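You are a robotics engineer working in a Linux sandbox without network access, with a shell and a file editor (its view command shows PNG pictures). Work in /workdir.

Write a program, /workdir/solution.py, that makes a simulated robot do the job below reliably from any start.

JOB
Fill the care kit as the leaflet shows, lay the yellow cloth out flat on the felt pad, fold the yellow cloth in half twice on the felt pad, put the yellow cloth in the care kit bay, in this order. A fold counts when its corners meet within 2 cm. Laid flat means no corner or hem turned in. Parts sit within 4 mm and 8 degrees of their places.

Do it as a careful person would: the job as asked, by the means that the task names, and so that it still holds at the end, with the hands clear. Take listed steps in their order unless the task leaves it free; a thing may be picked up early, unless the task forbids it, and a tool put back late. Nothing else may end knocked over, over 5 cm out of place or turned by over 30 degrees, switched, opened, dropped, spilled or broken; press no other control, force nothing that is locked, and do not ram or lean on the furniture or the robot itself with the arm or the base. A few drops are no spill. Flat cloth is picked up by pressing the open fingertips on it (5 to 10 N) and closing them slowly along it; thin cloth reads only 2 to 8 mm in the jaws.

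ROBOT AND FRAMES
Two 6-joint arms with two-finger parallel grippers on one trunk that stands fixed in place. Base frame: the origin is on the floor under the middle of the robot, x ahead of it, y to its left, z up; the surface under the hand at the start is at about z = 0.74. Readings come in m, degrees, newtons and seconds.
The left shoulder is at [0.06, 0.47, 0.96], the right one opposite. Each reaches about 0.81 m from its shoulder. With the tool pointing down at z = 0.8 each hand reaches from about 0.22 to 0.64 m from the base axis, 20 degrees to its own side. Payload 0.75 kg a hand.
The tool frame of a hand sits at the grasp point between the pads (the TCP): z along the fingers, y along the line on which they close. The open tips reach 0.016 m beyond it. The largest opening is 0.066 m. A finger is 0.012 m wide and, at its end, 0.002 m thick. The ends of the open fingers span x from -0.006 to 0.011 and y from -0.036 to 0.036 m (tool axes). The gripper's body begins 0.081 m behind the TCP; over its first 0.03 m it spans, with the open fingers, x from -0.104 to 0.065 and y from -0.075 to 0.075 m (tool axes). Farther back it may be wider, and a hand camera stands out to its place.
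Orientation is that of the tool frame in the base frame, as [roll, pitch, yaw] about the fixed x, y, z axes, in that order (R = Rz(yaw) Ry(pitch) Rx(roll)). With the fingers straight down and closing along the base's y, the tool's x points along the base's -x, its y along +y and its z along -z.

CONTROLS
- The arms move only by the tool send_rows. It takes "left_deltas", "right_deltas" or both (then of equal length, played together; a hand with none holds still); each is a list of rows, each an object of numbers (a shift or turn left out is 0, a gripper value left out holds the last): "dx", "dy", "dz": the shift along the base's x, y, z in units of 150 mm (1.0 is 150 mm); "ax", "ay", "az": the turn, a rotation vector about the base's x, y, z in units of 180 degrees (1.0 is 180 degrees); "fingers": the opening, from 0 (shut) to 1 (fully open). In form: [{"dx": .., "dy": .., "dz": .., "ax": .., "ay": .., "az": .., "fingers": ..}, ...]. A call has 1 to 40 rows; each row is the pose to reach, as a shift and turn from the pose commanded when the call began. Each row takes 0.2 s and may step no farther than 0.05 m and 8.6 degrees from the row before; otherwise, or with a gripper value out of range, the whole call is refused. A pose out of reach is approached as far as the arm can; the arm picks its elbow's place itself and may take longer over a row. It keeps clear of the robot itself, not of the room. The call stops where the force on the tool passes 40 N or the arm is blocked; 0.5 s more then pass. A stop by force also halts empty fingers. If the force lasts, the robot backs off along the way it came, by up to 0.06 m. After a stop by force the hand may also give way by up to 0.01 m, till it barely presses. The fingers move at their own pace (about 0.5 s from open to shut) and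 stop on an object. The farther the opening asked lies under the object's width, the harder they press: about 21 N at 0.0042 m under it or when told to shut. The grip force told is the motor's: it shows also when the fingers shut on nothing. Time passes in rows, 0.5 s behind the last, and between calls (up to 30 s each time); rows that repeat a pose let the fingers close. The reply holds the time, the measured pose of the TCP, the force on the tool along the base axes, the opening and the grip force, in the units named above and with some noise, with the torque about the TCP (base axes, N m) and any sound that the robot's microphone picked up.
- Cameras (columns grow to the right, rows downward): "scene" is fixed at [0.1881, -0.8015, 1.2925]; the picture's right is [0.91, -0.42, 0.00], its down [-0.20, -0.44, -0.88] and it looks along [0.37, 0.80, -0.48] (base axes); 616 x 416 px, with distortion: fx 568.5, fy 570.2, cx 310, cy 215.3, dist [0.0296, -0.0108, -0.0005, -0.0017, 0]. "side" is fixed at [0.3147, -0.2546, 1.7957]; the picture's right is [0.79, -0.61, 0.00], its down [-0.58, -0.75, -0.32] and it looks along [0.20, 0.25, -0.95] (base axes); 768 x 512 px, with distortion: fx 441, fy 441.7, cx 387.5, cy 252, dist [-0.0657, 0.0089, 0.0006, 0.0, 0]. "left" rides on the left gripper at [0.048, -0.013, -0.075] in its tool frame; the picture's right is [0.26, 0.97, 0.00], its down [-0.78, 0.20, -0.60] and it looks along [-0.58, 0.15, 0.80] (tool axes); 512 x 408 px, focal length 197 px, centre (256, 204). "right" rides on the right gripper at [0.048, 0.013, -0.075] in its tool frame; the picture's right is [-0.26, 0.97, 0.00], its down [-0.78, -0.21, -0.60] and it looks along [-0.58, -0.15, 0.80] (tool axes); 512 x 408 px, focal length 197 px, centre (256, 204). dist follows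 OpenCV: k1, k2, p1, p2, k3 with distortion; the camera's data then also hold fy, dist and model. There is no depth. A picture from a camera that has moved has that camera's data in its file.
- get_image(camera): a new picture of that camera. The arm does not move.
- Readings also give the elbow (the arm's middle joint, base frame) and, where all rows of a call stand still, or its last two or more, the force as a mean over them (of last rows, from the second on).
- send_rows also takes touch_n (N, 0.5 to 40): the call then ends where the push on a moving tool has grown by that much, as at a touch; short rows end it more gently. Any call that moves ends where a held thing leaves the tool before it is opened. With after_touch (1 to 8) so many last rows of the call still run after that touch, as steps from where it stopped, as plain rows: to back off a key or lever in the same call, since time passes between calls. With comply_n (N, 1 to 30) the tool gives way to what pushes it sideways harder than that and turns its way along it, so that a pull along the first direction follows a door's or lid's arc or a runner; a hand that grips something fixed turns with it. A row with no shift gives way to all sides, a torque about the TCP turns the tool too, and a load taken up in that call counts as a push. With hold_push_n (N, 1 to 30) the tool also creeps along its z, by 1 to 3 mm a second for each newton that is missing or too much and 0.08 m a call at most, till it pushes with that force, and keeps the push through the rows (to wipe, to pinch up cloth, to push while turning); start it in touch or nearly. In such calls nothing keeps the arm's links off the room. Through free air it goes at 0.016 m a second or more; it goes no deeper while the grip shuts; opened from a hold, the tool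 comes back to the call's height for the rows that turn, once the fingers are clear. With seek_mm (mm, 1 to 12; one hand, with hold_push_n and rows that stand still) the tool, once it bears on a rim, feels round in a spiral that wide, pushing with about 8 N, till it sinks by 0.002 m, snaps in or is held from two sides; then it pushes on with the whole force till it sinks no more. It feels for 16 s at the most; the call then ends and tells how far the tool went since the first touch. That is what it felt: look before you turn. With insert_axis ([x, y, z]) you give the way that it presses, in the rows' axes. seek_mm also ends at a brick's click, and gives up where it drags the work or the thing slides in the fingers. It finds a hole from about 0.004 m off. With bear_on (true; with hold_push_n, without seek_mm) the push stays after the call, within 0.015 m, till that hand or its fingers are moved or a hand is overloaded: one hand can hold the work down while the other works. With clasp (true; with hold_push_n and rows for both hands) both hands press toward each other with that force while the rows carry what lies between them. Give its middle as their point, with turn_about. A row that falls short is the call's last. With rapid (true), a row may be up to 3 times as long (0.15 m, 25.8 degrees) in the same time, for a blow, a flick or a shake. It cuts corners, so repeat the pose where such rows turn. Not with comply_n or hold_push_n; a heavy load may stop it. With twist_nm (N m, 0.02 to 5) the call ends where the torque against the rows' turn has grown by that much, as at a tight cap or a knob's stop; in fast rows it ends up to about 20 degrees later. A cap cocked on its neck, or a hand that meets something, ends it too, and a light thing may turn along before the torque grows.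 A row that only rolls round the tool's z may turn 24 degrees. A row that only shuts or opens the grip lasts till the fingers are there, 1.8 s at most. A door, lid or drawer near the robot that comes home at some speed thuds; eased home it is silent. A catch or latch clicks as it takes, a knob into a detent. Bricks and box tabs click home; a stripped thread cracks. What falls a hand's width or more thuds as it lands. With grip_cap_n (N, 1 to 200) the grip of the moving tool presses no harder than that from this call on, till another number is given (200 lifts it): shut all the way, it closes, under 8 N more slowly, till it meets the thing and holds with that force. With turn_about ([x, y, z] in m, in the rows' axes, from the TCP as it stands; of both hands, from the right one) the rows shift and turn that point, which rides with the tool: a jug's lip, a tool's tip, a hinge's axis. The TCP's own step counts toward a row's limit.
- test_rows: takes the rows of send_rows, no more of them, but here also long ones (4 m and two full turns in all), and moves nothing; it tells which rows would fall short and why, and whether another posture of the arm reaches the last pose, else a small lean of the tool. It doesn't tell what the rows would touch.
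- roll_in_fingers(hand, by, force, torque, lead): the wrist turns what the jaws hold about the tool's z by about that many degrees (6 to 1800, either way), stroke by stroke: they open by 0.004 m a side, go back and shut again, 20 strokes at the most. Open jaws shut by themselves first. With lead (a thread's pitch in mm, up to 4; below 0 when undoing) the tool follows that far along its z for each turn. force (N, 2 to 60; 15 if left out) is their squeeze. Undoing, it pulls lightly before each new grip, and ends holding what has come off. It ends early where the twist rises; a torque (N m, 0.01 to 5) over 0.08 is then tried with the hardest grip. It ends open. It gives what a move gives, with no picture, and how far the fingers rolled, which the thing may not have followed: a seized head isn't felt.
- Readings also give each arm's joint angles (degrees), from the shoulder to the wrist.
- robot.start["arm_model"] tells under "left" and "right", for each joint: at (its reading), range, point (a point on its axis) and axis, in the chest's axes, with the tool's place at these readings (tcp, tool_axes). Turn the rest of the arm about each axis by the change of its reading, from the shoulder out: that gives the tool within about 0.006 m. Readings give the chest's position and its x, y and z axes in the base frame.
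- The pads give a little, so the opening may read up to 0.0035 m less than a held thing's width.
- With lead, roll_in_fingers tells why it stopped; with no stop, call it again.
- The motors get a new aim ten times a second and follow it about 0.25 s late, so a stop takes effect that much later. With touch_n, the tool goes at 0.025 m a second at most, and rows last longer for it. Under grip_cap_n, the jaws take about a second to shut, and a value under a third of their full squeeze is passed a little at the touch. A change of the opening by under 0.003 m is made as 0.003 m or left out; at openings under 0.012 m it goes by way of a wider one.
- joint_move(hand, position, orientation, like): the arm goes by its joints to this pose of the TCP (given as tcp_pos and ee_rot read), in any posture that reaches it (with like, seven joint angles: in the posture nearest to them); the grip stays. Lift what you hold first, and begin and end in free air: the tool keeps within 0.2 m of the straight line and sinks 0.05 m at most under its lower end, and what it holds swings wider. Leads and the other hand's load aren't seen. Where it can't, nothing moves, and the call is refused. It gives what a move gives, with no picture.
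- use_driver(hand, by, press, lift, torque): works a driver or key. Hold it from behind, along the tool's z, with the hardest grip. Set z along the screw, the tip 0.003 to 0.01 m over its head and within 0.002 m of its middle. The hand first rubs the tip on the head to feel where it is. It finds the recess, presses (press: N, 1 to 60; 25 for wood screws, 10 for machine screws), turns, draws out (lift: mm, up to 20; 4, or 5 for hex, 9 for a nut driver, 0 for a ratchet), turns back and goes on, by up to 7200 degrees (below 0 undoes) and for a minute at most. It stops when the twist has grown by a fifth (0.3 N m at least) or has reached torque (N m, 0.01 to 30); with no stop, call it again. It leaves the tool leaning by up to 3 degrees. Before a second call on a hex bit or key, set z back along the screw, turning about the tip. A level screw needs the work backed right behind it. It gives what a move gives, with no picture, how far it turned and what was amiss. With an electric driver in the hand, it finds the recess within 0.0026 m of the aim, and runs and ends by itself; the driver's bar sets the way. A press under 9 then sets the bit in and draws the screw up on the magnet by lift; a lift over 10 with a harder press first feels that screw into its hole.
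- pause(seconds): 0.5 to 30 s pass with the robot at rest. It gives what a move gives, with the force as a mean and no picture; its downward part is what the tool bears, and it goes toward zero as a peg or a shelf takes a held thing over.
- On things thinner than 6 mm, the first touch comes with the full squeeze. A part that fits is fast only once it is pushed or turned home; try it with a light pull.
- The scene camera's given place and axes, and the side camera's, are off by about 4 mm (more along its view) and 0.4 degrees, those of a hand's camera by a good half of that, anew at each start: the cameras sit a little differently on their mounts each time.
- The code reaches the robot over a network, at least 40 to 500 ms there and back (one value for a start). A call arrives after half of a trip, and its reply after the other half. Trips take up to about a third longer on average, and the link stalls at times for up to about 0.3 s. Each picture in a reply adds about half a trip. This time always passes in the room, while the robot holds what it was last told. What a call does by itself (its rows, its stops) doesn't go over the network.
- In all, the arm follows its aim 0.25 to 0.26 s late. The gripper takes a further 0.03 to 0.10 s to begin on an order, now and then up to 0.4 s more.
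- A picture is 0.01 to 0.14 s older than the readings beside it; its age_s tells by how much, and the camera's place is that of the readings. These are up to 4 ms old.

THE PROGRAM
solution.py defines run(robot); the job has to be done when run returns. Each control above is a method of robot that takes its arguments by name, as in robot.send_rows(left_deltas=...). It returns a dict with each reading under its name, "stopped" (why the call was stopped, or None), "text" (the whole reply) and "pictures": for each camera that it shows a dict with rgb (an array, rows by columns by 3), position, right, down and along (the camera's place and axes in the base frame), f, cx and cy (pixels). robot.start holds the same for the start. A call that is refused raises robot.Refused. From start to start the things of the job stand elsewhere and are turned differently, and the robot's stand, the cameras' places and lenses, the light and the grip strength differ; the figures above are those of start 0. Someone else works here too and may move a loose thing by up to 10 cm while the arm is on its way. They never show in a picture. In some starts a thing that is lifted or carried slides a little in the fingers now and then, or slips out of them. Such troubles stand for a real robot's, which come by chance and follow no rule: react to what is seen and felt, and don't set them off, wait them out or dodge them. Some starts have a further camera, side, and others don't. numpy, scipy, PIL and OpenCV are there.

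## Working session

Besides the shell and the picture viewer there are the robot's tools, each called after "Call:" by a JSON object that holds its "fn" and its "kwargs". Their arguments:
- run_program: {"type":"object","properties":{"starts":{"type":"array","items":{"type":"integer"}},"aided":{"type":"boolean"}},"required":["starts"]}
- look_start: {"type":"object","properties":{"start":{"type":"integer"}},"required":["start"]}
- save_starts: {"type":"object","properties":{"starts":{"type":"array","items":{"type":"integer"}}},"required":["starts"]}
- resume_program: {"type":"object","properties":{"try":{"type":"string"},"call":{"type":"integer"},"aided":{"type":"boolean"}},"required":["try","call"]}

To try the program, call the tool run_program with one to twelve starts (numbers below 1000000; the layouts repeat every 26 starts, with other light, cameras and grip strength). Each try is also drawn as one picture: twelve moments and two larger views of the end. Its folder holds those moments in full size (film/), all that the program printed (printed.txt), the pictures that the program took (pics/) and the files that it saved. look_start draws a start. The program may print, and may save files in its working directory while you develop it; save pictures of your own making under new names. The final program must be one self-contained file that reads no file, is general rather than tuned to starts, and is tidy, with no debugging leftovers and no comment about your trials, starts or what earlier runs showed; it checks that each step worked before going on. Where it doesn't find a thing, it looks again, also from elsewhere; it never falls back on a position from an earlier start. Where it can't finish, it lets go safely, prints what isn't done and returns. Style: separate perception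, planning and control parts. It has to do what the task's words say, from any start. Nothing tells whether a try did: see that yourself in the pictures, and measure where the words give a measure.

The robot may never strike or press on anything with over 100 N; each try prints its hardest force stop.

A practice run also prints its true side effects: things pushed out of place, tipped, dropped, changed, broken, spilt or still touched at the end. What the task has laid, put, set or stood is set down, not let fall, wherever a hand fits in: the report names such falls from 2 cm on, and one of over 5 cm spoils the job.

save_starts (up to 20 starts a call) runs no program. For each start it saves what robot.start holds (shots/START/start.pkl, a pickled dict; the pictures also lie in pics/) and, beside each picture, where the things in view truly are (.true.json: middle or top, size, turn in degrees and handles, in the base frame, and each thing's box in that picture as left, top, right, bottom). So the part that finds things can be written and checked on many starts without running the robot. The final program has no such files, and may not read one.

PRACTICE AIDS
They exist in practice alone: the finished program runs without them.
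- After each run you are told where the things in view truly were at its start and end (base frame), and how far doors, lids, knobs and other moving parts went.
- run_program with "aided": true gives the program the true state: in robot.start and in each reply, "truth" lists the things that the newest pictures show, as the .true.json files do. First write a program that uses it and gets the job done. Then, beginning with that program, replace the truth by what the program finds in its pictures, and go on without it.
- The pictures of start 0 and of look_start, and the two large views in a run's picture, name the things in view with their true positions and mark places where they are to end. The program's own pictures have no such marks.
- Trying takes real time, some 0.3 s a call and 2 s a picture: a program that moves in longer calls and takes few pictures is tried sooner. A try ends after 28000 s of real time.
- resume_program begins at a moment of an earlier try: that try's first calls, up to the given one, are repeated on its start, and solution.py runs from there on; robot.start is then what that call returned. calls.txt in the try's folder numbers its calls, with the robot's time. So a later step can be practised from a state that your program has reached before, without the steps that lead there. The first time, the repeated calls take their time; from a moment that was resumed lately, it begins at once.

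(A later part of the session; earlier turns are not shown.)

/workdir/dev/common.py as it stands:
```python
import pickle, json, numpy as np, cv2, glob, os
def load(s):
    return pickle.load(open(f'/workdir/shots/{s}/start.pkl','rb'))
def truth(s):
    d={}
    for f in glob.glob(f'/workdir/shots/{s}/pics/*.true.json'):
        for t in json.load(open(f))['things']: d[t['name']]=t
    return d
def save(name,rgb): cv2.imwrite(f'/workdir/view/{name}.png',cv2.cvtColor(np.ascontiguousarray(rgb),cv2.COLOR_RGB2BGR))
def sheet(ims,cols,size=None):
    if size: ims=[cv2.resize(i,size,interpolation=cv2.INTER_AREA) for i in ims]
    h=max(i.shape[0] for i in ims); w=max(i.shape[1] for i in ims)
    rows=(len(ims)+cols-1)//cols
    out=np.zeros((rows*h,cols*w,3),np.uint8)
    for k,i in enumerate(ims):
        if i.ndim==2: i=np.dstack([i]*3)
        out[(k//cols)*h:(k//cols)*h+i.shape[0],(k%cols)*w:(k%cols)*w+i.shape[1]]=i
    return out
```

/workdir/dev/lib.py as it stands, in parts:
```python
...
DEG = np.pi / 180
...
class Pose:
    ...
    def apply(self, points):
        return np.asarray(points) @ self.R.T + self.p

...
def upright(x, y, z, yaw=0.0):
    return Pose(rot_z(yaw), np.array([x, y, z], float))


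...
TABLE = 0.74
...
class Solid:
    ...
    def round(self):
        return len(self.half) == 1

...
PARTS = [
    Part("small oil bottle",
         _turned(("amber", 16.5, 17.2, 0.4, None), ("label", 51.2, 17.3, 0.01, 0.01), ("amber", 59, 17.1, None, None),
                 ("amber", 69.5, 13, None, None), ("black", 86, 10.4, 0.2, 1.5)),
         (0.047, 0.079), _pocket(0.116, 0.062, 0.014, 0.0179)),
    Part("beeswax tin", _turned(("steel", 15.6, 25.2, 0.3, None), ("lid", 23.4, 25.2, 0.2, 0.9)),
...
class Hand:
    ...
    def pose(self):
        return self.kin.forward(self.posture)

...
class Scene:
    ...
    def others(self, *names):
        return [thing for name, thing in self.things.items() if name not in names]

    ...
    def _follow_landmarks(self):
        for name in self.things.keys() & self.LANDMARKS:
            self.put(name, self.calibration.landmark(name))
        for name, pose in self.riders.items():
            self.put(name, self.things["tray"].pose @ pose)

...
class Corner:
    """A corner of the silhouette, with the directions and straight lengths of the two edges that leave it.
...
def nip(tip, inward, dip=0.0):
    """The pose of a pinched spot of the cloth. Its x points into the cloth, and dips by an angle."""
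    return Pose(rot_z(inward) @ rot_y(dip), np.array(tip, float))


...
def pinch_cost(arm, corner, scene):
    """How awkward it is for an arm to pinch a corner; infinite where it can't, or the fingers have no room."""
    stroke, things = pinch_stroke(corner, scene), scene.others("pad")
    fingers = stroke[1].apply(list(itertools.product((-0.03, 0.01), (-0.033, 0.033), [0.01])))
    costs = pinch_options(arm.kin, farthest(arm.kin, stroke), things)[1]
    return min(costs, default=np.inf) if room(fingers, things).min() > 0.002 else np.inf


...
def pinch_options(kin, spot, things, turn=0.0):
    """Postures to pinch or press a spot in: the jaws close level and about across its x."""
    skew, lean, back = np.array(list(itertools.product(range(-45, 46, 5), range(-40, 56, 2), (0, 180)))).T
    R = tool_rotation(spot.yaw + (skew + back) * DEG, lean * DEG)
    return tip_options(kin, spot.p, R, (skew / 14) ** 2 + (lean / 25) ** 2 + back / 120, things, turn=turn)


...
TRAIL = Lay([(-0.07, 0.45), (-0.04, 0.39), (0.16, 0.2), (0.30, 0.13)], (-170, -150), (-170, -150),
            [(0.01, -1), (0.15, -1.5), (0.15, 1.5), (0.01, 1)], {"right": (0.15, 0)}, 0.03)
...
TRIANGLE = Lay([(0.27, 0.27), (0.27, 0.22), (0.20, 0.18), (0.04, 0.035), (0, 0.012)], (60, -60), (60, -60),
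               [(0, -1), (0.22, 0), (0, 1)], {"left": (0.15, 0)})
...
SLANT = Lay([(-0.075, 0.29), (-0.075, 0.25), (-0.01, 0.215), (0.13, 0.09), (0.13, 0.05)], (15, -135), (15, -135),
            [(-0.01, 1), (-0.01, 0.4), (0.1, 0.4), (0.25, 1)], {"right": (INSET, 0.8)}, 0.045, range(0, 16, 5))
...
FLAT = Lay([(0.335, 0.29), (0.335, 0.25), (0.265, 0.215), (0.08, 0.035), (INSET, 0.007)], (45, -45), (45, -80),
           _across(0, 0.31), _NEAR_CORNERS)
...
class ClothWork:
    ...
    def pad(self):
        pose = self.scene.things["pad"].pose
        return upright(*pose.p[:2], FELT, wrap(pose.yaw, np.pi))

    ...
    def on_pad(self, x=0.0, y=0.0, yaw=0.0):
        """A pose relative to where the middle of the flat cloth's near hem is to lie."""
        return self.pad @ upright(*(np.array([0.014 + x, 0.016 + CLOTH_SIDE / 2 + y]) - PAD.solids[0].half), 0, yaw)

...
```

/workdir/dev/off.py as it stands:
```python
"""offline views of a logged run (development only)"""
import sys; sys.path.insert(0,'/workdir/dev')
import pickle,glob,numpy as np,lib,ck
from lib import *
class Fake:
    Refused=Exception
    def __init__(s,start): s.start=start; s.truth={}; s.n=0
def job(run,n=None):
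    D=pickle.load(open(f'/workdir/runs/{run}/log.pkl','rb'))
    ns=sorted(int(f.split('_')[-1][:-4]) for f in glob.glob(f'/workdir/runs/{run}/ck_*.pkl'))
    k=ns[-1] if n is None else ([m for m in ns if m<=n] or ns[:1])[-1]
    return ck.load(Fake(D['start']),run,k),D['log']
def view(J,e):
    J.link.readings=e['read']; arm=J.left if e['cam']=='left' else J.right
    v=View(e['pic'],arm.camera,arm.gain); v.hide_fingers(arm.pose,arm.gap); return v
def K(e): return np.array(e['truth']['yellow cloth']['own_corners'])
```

```bash
cd /workdir/dev; cat src/c_perception.py | head -330
```

```text
# ======================================================================================
# Perception: pictures, and the fitting of shapes to their colours and edges
# ======================================================================================

RANDOM = np.random.default_rng(0)
ODD_COLOUR = 0.05      # the density of colours that no material explains


def camera_pose(picture):
    axes = np.array([picture["right"], picture["down"], picture["along"]]).T
    return Pose(Rotation.from_matrix(axes).as_matrix(), np.array(picture["position"], float))


def sample(image, pixels):
    """An image's values at fractional pixels of any shape; zero outside it."""
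    flat = pixels.reshape(-1, 2).astype(np.float32)
    padded = np.vstack([flat, np.zeros((-len(flat) % 1000, 2), np.float32)]).reshape(-1, 1000, 2)
    values = cv2.remap(image, padded, None, cv2.INTER_LINEAR)
    return values.reshape(padded.size // 2, -1)[:len(flat)].reshape(pixels.shape[:-1] + image.shape[2:])


def table_gain(rgb):
    """How much brighter than TABLE_COLOUR the table shows in a picture, by channel."""
    colours = rgb[::2, ::2].reshape(-1, 3).astype(float)
    blue = colours[(colours[:, 2] > 1.22 * colours[:, 0]) & (colours[:, 1] > colours[:, 0]) & (colours[:, 2] > 80)]
    return np.median(blue, axis=0) / TABLE_COLOUR if len(blue) > 500 else np.ones(3)


class View:
    """A picture with the camera's pose, in colours that are evened out by the gain."""

    def __init__(self, picture, pose, gain):
        self.pose = pose
        self.focal = np.array([picture["f"], picture.get("fy", picture["f"])])
        self.centre = np.array([picture["cx"], picture["cy"]]) - 0.5
        rgb = np.ascontiguousarray(picture["rgb"])
        if "dist" in picture:
            matrix = np.vstack([np.c_[np.diag(self.focal), self.centre], UP])
            rgb = cv2.undistort(rgb, matrix, np.array(picture["dist"], float))
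        self.rgb = (rgb / gain).astype(np.float32)
        self.clear = np.zeros(rgb.shape[:2], np.float32)
        self.clear[2:-2, 2:-2] = 1
        self._likelihoods = {}
        self.expect([])

    def project(self, points):
        return self.project_local(self.pose.local(points))

    def project_local(self, points):
        return points[..., :2] / np.maximum(points[..., 2:], 0.004) * self.focal + self.centre

    def rays(self, pixels):
        flat = (np.asarray(pixels) - self.centre) / self.focal
        return np.concatenate([flat, np.ones_like(flat[..., :1])], -1) @ self.pose.R.T

    def on_level(self, pixels, height):
        rays = self.rays(pixels)
        return self.pose.p + rays * (height - self.pose.p[2]) / np.minimum(rays[..., 2:], -1e-3)

    def paint(self, image, points, value, margin=0):
        """Fills the picture of the convex hull of points."""
        local = self.pose.local(points)
        ahead, behind = local[local[:, 2] > 0.004], local[local[:, 2] <= 0.004]
        if len(ahead):
            a, b = ahead[:, None], behind[None]
            crossings = (a + (b - a) * (a[..., 2:] - 0.004) / (a[..., 2:] - b[..., 2:])).reshape(-1, 3)
            pixels = self.project_local(np.vstack([ahead, crossings]))
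            hull = cv2.convexHull(np.round(pixels).astype(np.int32))
            cv2.fillConvexPoly(image, hull, value)
            if margin:
                cv2.polylines(image, [hull], True, value, 2 * margin)

    def hide_fingers(self, tool, gap):
        for piece, side in itertools.product(FINGER, (1, -1)):
            self.paint(self.clear, tool.apply((piece + [0, gap / 2, 0]) * [1, side, 1]), 0, margin=2)

    def hide_arm(self, hand):
        _, joints, _, _ = hand.kin.chain(hand.posture)
        cube = np.array(list(itertools.product((-1, 1), repeat=3)))
        for ends in (joints[1:3], joints[2:4]):
            self.paint(self.clear, (ends[:, None] + 1.3 * FOREARM_RADIUS * cube).reshape(-1, 3), 0)
        for box in GRIPPER:
            self.paint(self.clear, hand.pose.apply(box.mean(0) + cube * (np.ptp(box, axis=0) / 2 + 0.01)), 0)
        self.hide_fingers(hand.pose, hand.gap)

    def yellowness(self):
        return (self.rgb[..., 1] - self.rgb[..., 2]) / (self.rgb[..., 1] + 60)

    def likelihood(self, material):
        if material not in self._likelihoods:
            logs = np.log(cv2.GaussianBlur(self.rgb, (0, 0), 0.6) + 8)
            tone = np.dstack([logs[..., 0] - logs[..., 1], logs[..., 2] - logs[..., 1], np.log(self.rgb.mean(2) + 8)])
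            mean, spread = np.array(MATERIALS[material], np.float32)
            misfit = (((tone - mean) / spread) ** 2).sum(2)
            self._likelihoods[material] = (1 + misfit / 7) ** -5 / (14 * spread.prod()) + np.float32(ODD_COLOUR)
        return self._likelihoods[material]

    def expect(self, grounds, covers=()):
        """Tells what lies behind a thing that is looked for, and what may stand before it."""
        self.grounds, self.covers = list(grounds), list(covers)
        self._evidence = {}

    def table_top(self):
        """The pixels within the outline of the bare table."""
        bare = cv2.morphologyEx((self.likelihood("table") > 40).astype(np.uint8), cv2.MORPH_OPEN, np.ones((7, 7)))
        _, labels, stats, centres = cv2.connectedComponentsWithStats(bare)
        spots = self.on_level(centres, TABLE)[:, :2]
        inside = np.all((spots > WORK_AREA[0]) & (spots < WORK_AREA[1]), axis=1)
        keep = (stats[:, cv2.CC_STAT_AREA] > 300) & inside
        keep[1 + np.argmax(np.r_[stats[1:, cv2.CC_STAT_AREA], -1]):][:1] = True
        pixels, top = cv2.findNonZero(bare * keep[labels]), np.zeros_like(self.clear)
        return top if pixels is None else cv2.fillConvexPoly(top, cv2.convexHull(pixels), 1)

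    def evidence(self, material):
        """By pixel, how much better a material explains the colour than what is expected there."""
        if "ground" not in self._evidence:
            ground, known = self.likelihood("table"), self.table_top()
            for thing in self.grounds:
                area = np.zeros_like(known)
                self.paint(area, thing.pose.apply(thing.shape.corners), 1, margin=1)
                ground = np.where(area > 0, np.maximum(ground, self.likelihood(thing.shape.solids[0].material)), ground)
                known = np.maximum(known, area)
            for thing in self.covers:
                self.paint(known, thing.pose.apply(thing.shape.corners), 0)
            self.known, self._evidence["ground"] = known * self.clear, ground
        if material not in self._evidence:
            odds = np.log(self.likelihood(material) / self._evidence["ground"])
            self._evidence[material] = np.dstack([np.clip(odds, -3, 5) * self.known, self.known])
        return self._evidence[material]

    def sees(self, points, things):
        """Which points are neither behind the fingers nor behind one of the things."""
        seen = (sample(self.clear, self.project(points)) > 0.99) & (self.pose.local(points)[:, 2] > 0.02)
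        rays, lengths = unit(self.pose.p - points), np.linalg.norm(self.pose.p - points, axis=1)
        for thing in things:
            nearest = ((thing.middle - points) * rays).sum(1)
            near = seen & (np.linalg.norm(points + nearest[:, None] * rays - thing.middle, axis=1) < thing.shape.extent)
            ends = np.clip(nearest[near, None] + [-thing.shape.extent, thing.shape.extent], 0.003, lengths[near, None])
            sight = points[near, None] + np.linspace(*ends.T, 24, axis=1)[..., None] * rays[near, None]
            seen[near] = thing.distance(sight).min(1, initial=1) > -0.0004
        return seen


def colour_match(view, shape, R, p, thin=1):
    """For many poses: the summed evidence for the shape, and the pixels that it was seen in."""
    total = np.zeros((len(p), 2))
    turned = (view.pose.R.T @ R).astype(np.float32).swapaxes(-1, -2)
    origin = view.pose.local(p).astype(np.float32)[:, None]
    for material, points, faces in shape.skin:
        local = points[::thin].astype(np.float32) @ turned + origin
        facing = -(local * (faces[::thin].astype(np.float32) @ turned)).sum(-1)
        area = np.maximum(facing, 0) / np.maximum(local[..., 2], 0.03) ** 3 * view.focal.prod() * thin
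        total += np.einsum("ij,ijk->ik", area, sample(view.evidence(material), view.project_local(local)))
    return total.T


def colour_score(views, shape, R, p, thin=1):
    """For many poses: the mean evidence in each view, summed. A view that shows little counts for less."""
    score = 0
    for view in views:
        evidence, pixels = colour_match(view, shape, R, p, thin)
        distance = np.linalg.norm(p + R[..., 2] * shape.height / 2 - view.pose.p, axis=-1)
        whole = view.focal.prod() * shape.radius * (shape.radius + shape.height) / np.maximum(distance, 0.05) ** 2
        score = score + evidence / (pixels + 0.3 * whole + 20)
    return score


def climb(score, pose, basis, rounds=10, count=200):
    """Cross-entropy search for the nudge of a pose, within about `basis`, that scores best."""
    size = basis.shape[1]
    mean, spread = np.zeros(size), np.eye(size)
    for turn in range(rounds):
        draws = RANDOM.multivariate_normal(mean, spread, count)
        steps = draws @ basis.T
        scores = score(rot_exp(steps[:, :3]) @ pose.R, pose.p + steps[:, 3:], turn / rounds)
        best = draws[np.argsort(-scores * (1 - 0.002 * np.sign(scores) * (draws ** 2).sum(1)))[:count // 8]]
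        mean, spread = best.mean(0), 0.75 * np.cov(best.T) + 0.25 * spread
    return mean


def fit_colours(views, thing, basis, thin=3):
    best = climb(lambda R, p, _: sum(colour_match(view, thing.shape, R, p, thin)[0] for view in views), thing.pose, basis)
    return Thing(thing.shape, thing.pose.nudged(basis @ best))


def colour_support(views, thing):
    """The mean evidence for a thing, and the number of pixels that it rests on."""
    evidence, pixels = sum(colour_match(view, thing.shape, thing.pose.R[None], thing.pose.p[None])[:, 0] for view in views)
    return evidence / (pixels + 20), pixels


def edge_frames(view, points, along):
    """The pixels of edge points given in the camera's frame, and the edges' left normals there."""
    pixels = view.project_local(points)
    tangents = unit(view.project_local(points + 1e-3 * along) - pixels)
    return pixels, np.stack([tangents[..., 1], -tangents[..., 0]], -1)


def colour_rise(change, contrast):
    signed = np.any(contrast != 0, axis=-1)
    return np.where(signed, (change * contrast).sum(-1), np.linalg.norm(change, axis=-1) / 1.5)


def find_edges(view, outline, pose, reach):
    """For each point, its pixel, its normal, how far along that the edge lies, and whether there is one."""
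    local = view.pose.inverse() @ pose
    pixels, normals = edge_frames(view, local.apply(outline.points), outline.along @ local.R.T)
    steps = np.arange(-reach - 1.25, reach + 1.3, 0.5)
    lines = pixels[:, None] + steps[:, None] * normals[:, None]
    aside = normals[:, None, ::-1] * [1, -1]
    profile = sum(sample(view.rgb, lines + k * aside) for k in (-1, 0, 1)) / 3
    rise = colour_rise(profile[:, 3:] - profile[:, :-3], outline.contrast[:, None])
    places = (steps[3:] + steps[:-3]) / 2
    peak = np.argmax(rise[:, 1:-1] * np.exp(-0.5 * (places[1:-1] / reach) ** 2), axis=1) + 1
    before, best, after = (rise[np.arange(len(peak)), peak + k] for k in (-1, 0, 1))
    offsets = places[peak] + 0.25 * (before - after) / np.minimum(before - 2 * best + after, -1e-6)
    return pixels, normals, offsets, (best > 7) & (best >= before) & (best >= after)


@dataclass
class Fit:
    pose: Pose
    step: np.ndarray          # in units of the basis
    doubt: np.ndarray         # its covariance
    support: float            # the share of the visible outline that lies on edges
    count: int


def fit_edges(view, outline, pose, basis, step=None, noise=1.0):
    """Nudges a pose within about `basis` till its outline lies on the picture's nearest edges."""
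    size = basis.shape[1]
    step = np.zeros(size) if step is None else step
    if len(outline.points) < 5:
        return Fit(pose, np.zeros(size), np.eye(size), 0.0, 0)
    for reach in (5, 3, 2, 2):
        moved = pose.nudged(basis @ step)
        pixels, normals, offsets, found = find_edges(view, outline, moved, reach)
        points = moved.apply(outline.points)
        depths = view.pose.local(points)[:, 2]
        slack = 0.7 + 0.00022 * view.focal[0] / depths
        gradient = np.c_[normals * view.focal, -(normals * (pixels - view.centre)).sum(1)] @ view.pose.R.T / depths[:, None]
        A = np.c_[np.cross(points - moved.p, gradient), gradient] @ basis
        change = np.zeros(size)
        for scale in reach * np.array([0.6, 0.4, 0.25, 0.25]):
            misses = (offsets - A @ change) / slack
            weights = found / (1 + (misses / scale) ** 2) / (noise * slack) ** 2
            doubt = np.linalg.inv(A.T * weights @ A + np.eye(size))
            change = doubt @ (A.T * weights @ offsets - step)
        step = step + change
    hits = found & (np.abs(offsets - A @ change) < slack)
    return Fit(pose.nudged(basis @ step), step, doubt, hits.mean(), hits.sum())


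def seek_edges(view, outline, pose, basis, blur=4.0):
    """A rough step toward the picture's edges, from too far off for `fit_edges`."""
    outline = outline.where(slice(None, None, 1 + len(outline.points) // 300))

    def score(R, p, progress):
        width = max(1.0, blur * (1 - progress))
        smooth = cv2.GaussianBlur(view.rgb, (0, 0), width)
        turned = (view.pose.R.T @ R).swapaxes(-1, -2)
        pixels, normals = edge_frames(view, outline.points @ turned + view.pose.local(p)[:, None], outline.along @ turned)
        change = sample(smooth, pixels + width * normals) - sample(smooth, pixels - width * normals)
        return (np.tanh(colour_rise(change, outline.contrast) / 25) * sample(view.clear, pixels)).sum(1)

    return climb(score, pose, basis, rounds=12, count=320)


def fit_outline(view, outline, pose, basis, noise=1.0):
    """Fits an outline to the nearest edges, or to farther ones where those suit it better."""
    fits = [fit_edges(view, outline, pose, basis, noise=noise)]
    if fits[0].support < 0.88 and len(outline.points) >= 5:
        fits.append(fit_edges(view, outline, pose, basis, seek_edges(view, outline, pose, basis), noise))
    return max(fits, key=lambda fit: fit.support - 0.004 * fit.step @ fit.step)


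def visible_outline(view, thing, others=()):
    """The part of a thing's outline that is in sight, thinned to a few pixels, and its share of the whole."""
    outline = thing.shape.outline(thing.pose.local(view.pose.p))
    cells = np.round(view.project(thing.pose.apply(outline.points)) / 4)
    outline = outline.where(np.unique(cells, axis=0, return_index=True)[1])
    seen = view.sees(thing.pose.apply(outline.points), [thing, *others])
    return outline.where(seen), seen.mean()


def search(views, shape, rests, turns, area=WORK_AREA):
    """The best pose of a shape on the table. `rests` are its ways to lie there, as poses over the origin."""
    spacing = float(np.clip(shape.radius / 2, 0.007, 0.03))
    places = np.stack(np.meshgrid(*[np.arange(a, b + spacing, spacing) for a, b in zip(*area)], [0]), -1).reshape(-1, 3)
    thin = max(1, sum(len(points) for _, points, _ in shape.skin) // 70) | 1
    candidates = []
    for rest, turn in itertools.product(rests, turns):
        pose = upright(0, 0, 0, turn) @ rest
        scores = colour_score(views, shape, pose.R[None], places + pose.p, thin)
        candidates.append((scores.max(), pose.shifted(places[np.argmax(scores)])))
    things = []
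    for _, pose in sorted(candidates, key=lambda candidate: -candidate[0])[:3]:
        basis = freedom(pose, [UP * 0.25], np.eye(3)[:2] * spacing, pivot=Thing(shape, pose).middle)
        things.append(fit_colours(views, Thing(shape, pose), basis))
    return max(things, key=lambda thing: colour_score(views, shape, thing.pose.R[None], thing.pose.p[None])[0])


class Calibration:
    """A Kalman filter over what is not known of the arms, and over the places of the tray and the pad.

    Each arm has constant joint offsets, play that changes with its posture, and its camera's seat."""

    SPREADS = {"offsets": np.array([1.5, 1.5, 2.0, 3.0, 3.0, 3.0]) * DEG,
               "play": np.array([0.08, 0.10, 0.12, 0.2, 0.2, 0.2]) * DEG,
               "seat": np.r_[np.full(3, 0.25 * DEG), np.full(3, 0.003)]}
    LOOSE = np.array([8 * DEG, 0.03, 0.03])

    def __init__(self, hands, landmarks):
        sizes = [((hand, kind), 6) for hand in hands for kind in self.SPREADS] + [(name, 3) for name in landmarks]
        ends = np.cumsum([size for _, size in sizes])
        self.at = {key: slice(end - size, end) for (key, size), end in zip(sizes, ends)}
        self.state = np.zeros(ends[-1])
        self.doubt = np.diag(np.concatenate([self.SPREADS.get(key[1], self.LOOSE) for key, _ in sizes]) ** 2)

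    def offsets(self, hand):
        return self.state[self.at[hand, "offsets"]] + self.state[self.at[hand, "play"]]

    def seat(self, hand):
        return self.state[self.at[hand, "seat"]]

    def landmark(self, name):
        yaw, x, y = self.state[self.at[name]]
        return upright(x, y, TABLE, yaw)
```

```bash
cd /workdir/dev; cat src/c_perception.py | tail -n +331
```

```text
    def loosen(self, key, spread, kept=1.0):
        at = self.at[key]
        self.state[at] *= kept
        self.doubt[at] *= kept
        self.doubt[:, at] *= kept
        self.doubt[at, at] += np.diag(np.square(spread))

    def place(self, name, pose):
        self.loosen(name, self.LOOSE, kept=0)
        self.state[self.at[name]] = pose.yaw, pose.p[0], pose.p[1]

    def moved(self, hand, angle):
        kept = np.exp(-angle / (40 * DEG))
        self.loosen((hand, "play"), self.SPREADS["play"] * np.sqrt(1 - kept ** 2), kept)

    def effects(self, eye, pose, landmark=None):
        """How each unknown moves a thing in the sight of a hand's camera; without a landmark, the hand itself."""
        axes, points, R, _ = eye.kin.chain(eye.posture)
        J = np.zeros((6, len(self.state)))
        J[:, self.at[eye.hand, "seat"]] = -freedom(pose, R.T, R.T, pivot=eye.camera.p)
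        if landmark:
            joints = -np.vstack([axes.T, np.cross(axes, pose.p - points).T])
            J[:, self.at[eye.hand, "offsets"]] = J[:, self.at[eye.hand, "play"]] = joints
            J[:, self.at[landmark]] = sliding(pose, 1, 1)
        return J

    def basis(self, J):
        return np.linalg.cholesky(J @ self.doubt @ J.T + 1e-12 * np.eye(6))

    def learn(self, J, step, doubt=None):
        gain = self.doubt @ np.linalg.solve(self.basis(J), J).T
        self.state += gain @ step
        if doubt is not None:
            self.doubt -= gain @ (np.eye(6) - doubt) @ gain.T


class Hand:
    """Where a hand and its camera truly are, by its readings and the calibration."""

    def __init__(self, link, hand, calibration):
        start = link.robot.start
        self.link, self.hand, self.calibration = link, hand, calibration
        self.kin = Kinematics(start["arm_model"][hand], np.array(start["chest position"]))
        self.mount = self._read_pose().inverse() @ camera_pose(start["pictures"][hand])
        self.gain, self.seated = None, False
        self.last_look = self.joints

    def _read_pose(self):
        readings = self.link.readings
        rotation = Rotation.from_euler("xyz", readings[self.hand + "_ee_rot"], degrees=True)
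        return Pose(rotation.as_matrix(), np.array(readings[self.hand + "_tcp_pos"]))

    @property
    def joints(self):
        """The joint readings, sharpened by the finer reading of the tool's place."""
        q = np.array(self.link.readings[self.hand + "_joint angles"])[Kinematics.JOINTS] * DEG
        weights = np.repeat([1 / (0.1 * DEG), 1 / 0.00015], 3)
        A = np.vstack([self.kin.jacobian(q) * weights[:, None], np.eye(6) / (0.04 * DEG)])
        b = np.r_[self.kin.forward(q).step_to(self._read_pose()) * weights, np.zeros(6)]
        return q + np.linalg.lstsq(A, b, rcond=None)[0]

    @property
    def offsets(self):
        return self.calibration.offsets(self.hand)

    @property
    def posture(self):
        return self.joints + self.offsets

    @property
    def pose(self):
        return self.kin.forward(self.posture)

    @property
    def seat(self):
        return self.mount.nudged(self.calibration.seat(self.hand))

    @property
    def camera(self):
        return self.pose @ self.seat

    @property
    def gap(self):
        return self.link.readings[self.hand + "_finger_gap"]

    def look(self):
        picture = self.link.picture(self.hand)
        self.calibration.moved(self.hand, np.abs(self.joints - self.last_look).max())
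        self.last_look = self.joints
        if self.gain is None:
            self.gain = table_gain(picture["rgb"])
        view = View(picture, self.camera, self.gain)
        view.hide_fingers(self.pose, self.gap)
        return view

    def register_fingers(self, view):
        """Finds the camera's seat from a picture of the open fingers. Tells whether they were made out."""
        mirror = [1, np.sign(self.mount.p[1]), 1]
        outline = Outline.join([Outline.of_lines(edge * mirror, 0.001) for edge in FINGER_EDGES])
        view.clear[:] = 1
        for last in (False, True):
            J = self.calibration.effects(self, self.pose)
            fit = fit_outline(view, outline, self.pose, self.calibration.basis(J), noise=1.2)
            if fit.support > 0.7:
                self.calibration.learn(J, fit.step, fit.doubt if last else None)
                view.pose = self.camera
        view.hide_fingers(self.pose, self.gap)
        return fit.support > 0.7

    def register(self, view, name, others):
        """Corrects the calibration, and the view's pose with it, by a landmark.

        Tells whether that was where it should be, or None if too little of it is in sight."""
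        before, found = self.calibration.state.copy(), None
        J = self.calibration.effects(self, self.calibration.landmark(name), name)
        rough = np.linalg.norm(self.calibration.basis(J)[3:]) > 0.006
        for stage in ("colours", "outline", "last")[0 if rough else 2:]:
            thing = Thing(SHAPES[name], self.calibration.landmark(name))
            J = self.calibration.effects(self, thing.pose, name)
            basis, (outline, share) = self.calibration.basis(J), visible_outline(view, thing, others)
            if len(outline.points) < 50 or share < (0.4 if rough or name == "pad" else 0):
                break
            if stage == "colours":
                step = climb(lambda R, p, _: colour_match(view, thing.shape, R, p, 3)[0], thing.pose, 1.5 * basis) * 1.5
            elif stage == "outline":
                step = fit_edges(view, outline, thing.pose, basis, seek_edges(view, outline, thing.pose, basis / 2) / 2).step
            else:
                fit = fit_outline(view, outline, thing.pose, basis)
                step, found = fit.step, fit.support > (0.78 if rough else 0.68) and fit.step @ fit.step < 50
                LOG(f"   reg {self.hand} {name} r{int(rough)} sup {fit.support:.2f} n {fit.count} chi {step @ step:.1f}") if not found or step @ step > 10 or fit.support < .8 else 0
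            self.calibration.learn(J, step, fit.doubt if found else None)
            view.pose = self.camera
        if not found:
            self.calibration.state = before
            view.pose = self.camera
        return found


def LOG(*words):
    print(*words, file=open("log.txt", "a"))


class Scene:
    """Where the things are believed to be. `riders` are the parts in the tray, with their poses in its frame."""

    LANDMARKS = ("tray", "pad")
    GROUNDS = ("tray", "pad", "stick block")

    def __init__(self, link, calibration):
        self.link, self.calibration = link, calibration
        self.things, self.riders = {}, {}
        self.table_edge = None

    def others(self, *names):
        return [thing for name, thing in self.things.items() if name not in names]

    def put(self, name, pose):
        self.things[name] = Thing(SHAPES[name], pose)

    def ground(self, points):
        """The points dropped onto the table, the pad or the floor of the bay."""
        height = TABLE
        for name, area, level in (("pad", PAD.solids[0], FELT), ("tray", BAY, TABLE + BAY.bottom)):
            within = np.abs(self.things[name].pose.local(points)[..., :2] - area.centre) < area.half
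            height = np.where(within.all(-1), level, height)
        return np.concatenate([points[..., :2], height[..., None]], -1)

    def from_tray(self, points):
        """How far points lie outside of the tray's outline."""
        return (np.abs(self.things["tray"].pose.local(points)[..., :2]) - TRAY.solids[0].half).max(-1)

    def from_pad_edge(self, points):
        beyond = np.abs(self.things["pad"].pose.local(points)[..., :2]) - PAD.solids[0].half
        return np.abs(beyond.max(-1))

    def _follow_landmarks(self):
        for name in self.things.keys() & self.LANDMARKS:
            self.put(name, self.calibration.landmark(name))
        for name, pose in self.riders.items():
            self.put(name, self.things["tray"].pose @ pose)

    def _expect(self, views, name, covered=True):
        covers = [thing for other, thing in self.things.items() if other not in (name, *self.GROUNDS)]
        for view in views:
            view.expect([self.things[ground] for ground in self.GROUNDS if ground != name and ground in self.things],
                        covers if covered else [])

    def fixed_view(self):
        picture = self.link.picture("scene")
        return View(picture, camera_pose(picture), table_gain(picture["rgb"]))

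    def look(self, hand, held=None):
        """A picture from a hand, its pose corrected by the landmarks in it."""
        view = hand.look()
        if not hand.seated and hand.gap > OPENING - 0.002:
            hand.seated = hand.register_fingers(view)
        load = [Thing(held.shape, hand.pose @ held.pose)] if held else []
        clear, view.registered = view.clear, {}
        cloth = cv2.morphologyEx((view.yellowness() > 0.3).astype(np.uint8), cv2.MORPH_OPEN, np.ones((7, 7)))
        view.clear = clear * (1 - cv2.dilate(cloth, np.ones((13, 13))))
        for name in self.LANDMARKS:
            if name in self.things:
                self._expect([view], name)
                view.registered[name] = hand.register(view, name, self.others(name) + load)
        view.clear = clear
        self._follow_landmarks()
        return view

    def find_landmark(self, name, hand, view):
        """Looks for the tray or the pad anywhere in a hand's view. Tells whether it was found."""
        views = [view, self.fixed_view()]
        self._expect(views, name)
        pose = search(views, SHAPES[name], [STANDING], np.arange(-60, 91, 30) * DEG).pose
        for turn in (0, np.pi, np.pi / 2):
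            self.calibration.place(name, pose @ upright(0, 0, 0, turn))
            if hand.register(view, name, self.others(name)):
                self.put(name, pose)
                self._follow_landmarks()
                return True
        return False

    def find(self, name, views):
        """Looks for a loose thing anywhere, standing or lying. Tells whether it was found."""
        self.things.pop(name, None)
        self.riders.pop(name, None)
        shape = SHAPES[name]
        self._expect(views, name)
        rests = [LEAFLET_REST if shape is LEAFLET else STANDING]
        turns = [0] if shape.round or shape is LEAFLET else np.arange(0, 180, 30) * DEG
        found = [search(views, shape, rests, turns)]
        support = [colour_support(views, found[0])]
        LOG(f"   find {name} {found[0].pose.p.round(3)} {np.round(support[0], 1).tolist()}")
        if support[0][0] > 2 and support[0][1] > 150:
            self.things[name] = found[0]
        return name in self.things

    def find_sticks(self, views):
        """Tells the sticks that are not in the tray apart, in the holes of their block."""
        block = self.things["stick block"].pose
        sticks = [part for part in PARTS if part.swatch and part.name not in self.riders]
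        self._expect(views, None, covered=False)
        holes = block.apply(STICK_HOLES)
        scores = np.array([colour_score(views, stick.shape, block.R[None], holes) for stick in sticks])
        for row, hole in zip(*linear_sum_assignment(-scores)):
            self.things.pop(sticks[row].name, None)
            LOG(f"   stick {sticks[row].name} {scores[row].round(1)}")
            if scores[row, hole] > -1:
                self.put(sticks[row].name, Pose(block.R, holes[hole]))

    def refine(self, name, view):
        """Fits a thing anew to a close view. Tells whether it was there."""
        thing, others = self.things[name], self.others(name)
        self._expect([view], name, covered=False)
        turn = 1e-4 if thing.shape.round and thing.pose.R[2, 2] ** 2 > 0.5 else 3 * DEG
        basis = freedom(thing.pose, [UP * turn], np.diag([0.003, 0.003, 0.0003]), thing.middle)
        fits = [fit_outline(view, visible_outline(view, start, others)[0], start.pose, basis)
                for start in (thing, fit_colours([view], thing, basis[:, :3] * 1.5))]
        fit = max(fits, key=lambda fit: fit.support)
        evidence, pixels = colour_support([view], Thing(thing.shape, fit.pose))
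        LOG(f"   refine {[(round(float(f.support), 2), ((f.pose.p - thing.pose.p) * 1000).round(1).tolist()) for f in fits]} n {fit.count} col {evidence:.1f} {pixels:.0f}")
        if evidence < 0.8 or fit.support < 0.3:
            return False
        self.put(name, fit.pose)
        return True

    def fit_held(self, tool, view, held):
        """How a part sits in the fingers, or None if it isn't made out there."""
        x, y, z = tool.R.T
        pose, fits = tool @ held.pose, []
        for turn, shift in ((1 * DEG, 0.001), (5 * DEG, 0.004)):
            basis = freedom(pose, [y * turn, x * 0.6 * DEG, z * 0.6 * DEG], [x * shift, z * shift, y * 0.0005], tool.apply(PADS))
            fits.append(fit_outline(view, visible_outline(view, Thing(held.shape, pose))[0], pose, basis, noise=1.5))
        LOG(f"   held {[(round(float(f.support), 2), (held.pose.step_to(tool.inverse() @ f.pose) * [57, 57, 57, 1000, 1000, 1000]).round(1).tolist()) for f in fits]} n {fits[0].count}")
        fit = fits[int(fits[1].support > fits[0].support + 0.08)]
        return Thing(held.shape, tool.inverse() @ fit.pose) if fit.support > 0.2 else None
```

```bash
cd /workdir/dev; cat > o_map.py <<'EOF'
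from off import *
lib.LOG=lambda *a:None
import time
for s in (0,1,2,3,4,5,6,8,9,10,13,16):
    J,L=job(f'100_start{s}'); W=J.W
    for a in J.arms: a.kin.limits[0,1]=78*DEG
    out=[]
    for p in PARTS: J.scene.riders[p.name]=p.seat
    J.scene._follow_landmarks()
    for lay,hold,span,wish in ((TRAIL,[J.left],0,upright(0.28,0,TABLE,82*DEG)),(TRIANGLE,J.arms,.25,W.on_pad(-.06)),(SLANT,J.arms,.2,W.on_pad(0,-.12,55*DEG)),(FLAT,J.arms,.2,W.on_pad())):
        lane=lay.lane(J.scene,J.arms,hold,span,wish)
        o=f'{lane.p[:2].round(2)} {lane.yaw/DEG:.0f}'
        if lay is TRAIL:
            def c(x):
                k=Corner(lane.apply([x,0,0]),np.array([lane.R@[1,1,0],lane.R@[1,-1,0]])/2**.5,np.zeros(2),np.pi/2,0); return min(pinch_cost(J.right,k,J.scene),99)
            o+=' '+str([round(c(x)) for x in (.0,.03,.07,.11,.15,.18)])
        if lay is SLANT: o+=' '+str([round(min(pinch_options(J.right.kin,lane@nip([.036,y,0],-52*DEG),J.scene.others('pad'))[1],default=99)) for y in (.08,.105,.13,.15)])
        out.append(o)
    print(s,W.pad.p[:2].round(2),J.scene.things['tray'].pose.p[:2].round(2),round(J.scene.table_edge,2),*out,sep=' | ')
EOF
time python o_map.py; cat o_ap.py
```

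```text
0 | [0.55 0.22] | [ 0.5  -0.11] | 0.17 | [ 0.29 -0.01] 77 [0, 0, 0, 1, 3, 99] | [0.33 0.19] -0 | [0.4  0.02] 55 [2, 2, 3, 6] | [0.3  0.17] -0
1 | [0.56 0.17] | [ 0.51 -0.14] | 0.18 | [ 0.3  -0.02] 82 [0, 0, 0, 1, 2, 99] | [0.32 0.14] -0 | [0.4  0.02] 55 [2, 2, 3, 6] | [0.3  0.14] -0
2 | [0.55 0.27] | [ 0.49 -0.06] | 0.18 | [0.29 0.  ] 77 [0, 0, 1, 1, 4, 99] | [0.32 0.23] 1 | [0.4  0.02] 56 [2, 2, 3, 6] | [0.28 0.22] -4
3 | [0.56 0.36] | [0.58 0.03] | 0.18 | [ 0.3  -0.02] 82 [0, 0, 0, 1, 2, 99] | [0.32 0.27] -5 | [0.41 0.02] 60 [2, 2, 2, 4] | [0.3  0.25] -10
4 | [0.56 0.26] | [ 0.48 -0.08] | 0.18 | [0.29 0.  ] 77 [99, 0, 1, 1, 4, 99] | [0.33 0.24] -1 | [0.4  0.04] 54 [3, 4, 6, 10] | [0.3  0.22] -6
5 | [0.56 0.21] | [ 0.52 -0.1 ] | 0.18 | [ 0.3  -0.02] 82 [0, 0, 0, 1, 2, 99] | [0.33 0.18] -1 | [0.4  0.03] 54 [3, 4, 5, 8] | [0.3  0.17] -1
6 | [0.55 0.17] | [ 0.54 -0.15] | 0.17 | [ 0.3  -0.02] 82 [0, 0, 0, 1, 2, 99] | [0.33 0.14] 0 | [0.4  0.02] 55 [2, 2, 3, 6] | [0.3  0.14] 0
8 | [0.56 0.26] | [ 0.5  -0.07] | 0.18 | [0.29 0.  ] 77 [0, 0, 1, 1, 4, 99] | [0.33 0.23] -1 | [0.4  0.03] 54 [3, 4, 6, 10] | [0.3  0.21] -6
9 | [0.55 0.37] | [0.49 0.06] | 0.18 | [ 0.3  -0.11] 97 [0, 0, 0, 0, 0, 0] | [0.31 0.28] -5 | [ 0.37 -0.  ] 70 [0, 0, 0, 0] | [0.2  0.13] 10
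10 | [0.56 0.27] | [ 0.48 -0.05] | 0.18 | [0.29 0.  ] 77 [0, 0, 1, 1, 4, 99] | [0.3  0.24] 0 | [0.4  0.03] 55 [2, 3, 4, 8] | [0.28 0.23] -5
13 | [0.61 0.21] | [ 0.56 -0.13] | 0.19 | [ 0.3  -0.02] 82 [0, 0, 0, 1, 2, 99] | [0.38 0.18] -0 | [0.41 0.02] 55 [3, 3, 4, 6] | [0.35 0.16] -5
16 | [0.56 0.26] | [ 0.51 -0.07] | 0.18 | [ 0.29 -0.01] 77 [0, 0, 0, 1, 3, 99] | [0.33 0.23] -1 | [0.39 0.02] 54 [2, 3, 4, 7] | [0.3  0.22] -6
from off import *
from common import save,sheet
import re,sys
lib.LOG=lambda *a:None
ims=[]
for run in sorted(glob.glob(f'/workdir/runs/{sys.argv[1]}_*')):
    run=run.split('/')[-1]; s=run.split('start')[1]; J,L=job(run); txt=open(f'/workdir/runs/{run}/log.txt').read()
    for a in J.arms: a.kin.limits[0,1]=78*DEG
    for m in re.finditer(r'\[(\d+)\] t=\d+ take_apex\n.*?span (\S+)\nlane \[ *(\S+) +(\S+) +\S+ *\] (\S+)',txt,re.S):
        n=int(m[1]); es=[e for e in L if e['n']>n and e['tag']=='take_apex' and e['cam']=='left']
        if not es or es[0]['n']>n+25: continue
        nx=re.search(r'span (\S+)|MISHAP',txt[m.end():])
        e=es[0]; v=view(J,e); v.hide_arm(J.right); c=Cloth([v],J.scene); lane=upright(float(m[3]),float(m[4]),TABLE,int(m[5])*DEG); held=tip_of(J.right.pose)
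        k=apex(c,lane,held,J.left,J.scene)
        size,half=200,.2; mid=lane.apply([.1,0.0,0])
        g=np.stack(np.meshgrid(np.linspace(mid[1]+half,mid[1]-half,size),np.linspace(mid[0]+half,mid[0]-half,size)),-1)[...,::-1]; g=np.dstack([g,np.full((size,size),FELT)])
        im=np.clip(sample(v.rgb,v.project(g))*.85,0,255).astype(np.uint8).copy()
        px=lambda p:tuple(np.round([(mid[1]+half-p[1])/2/half*(size-1),(mid[0]+half-p[0])/2/half*(size-1)]).astype(int).tolist())
        for i,q in enumerate(K(e)): cv2.putText(im,str(i),np.add(px(q),[-4,4]).tolist(),0,.4,(255,0,0),1)
        T=lambda t,y,col=(255,255,255):cv2.putText(im,t,(2,y),0,.42,col,1)
        T(f"{s}:{n} {m[2]} > {nx and nx[1]} f{k.flaw:.1f}",12)
        cv2.line(im,px(k.point),px(pinch_spot(k,J.scene).p),(0,255,0),1)
        ims.append(im)
save('a',sheet(ims,9))
real	1m47.225s
user	1m28.514s
sys	0m18.499s
```

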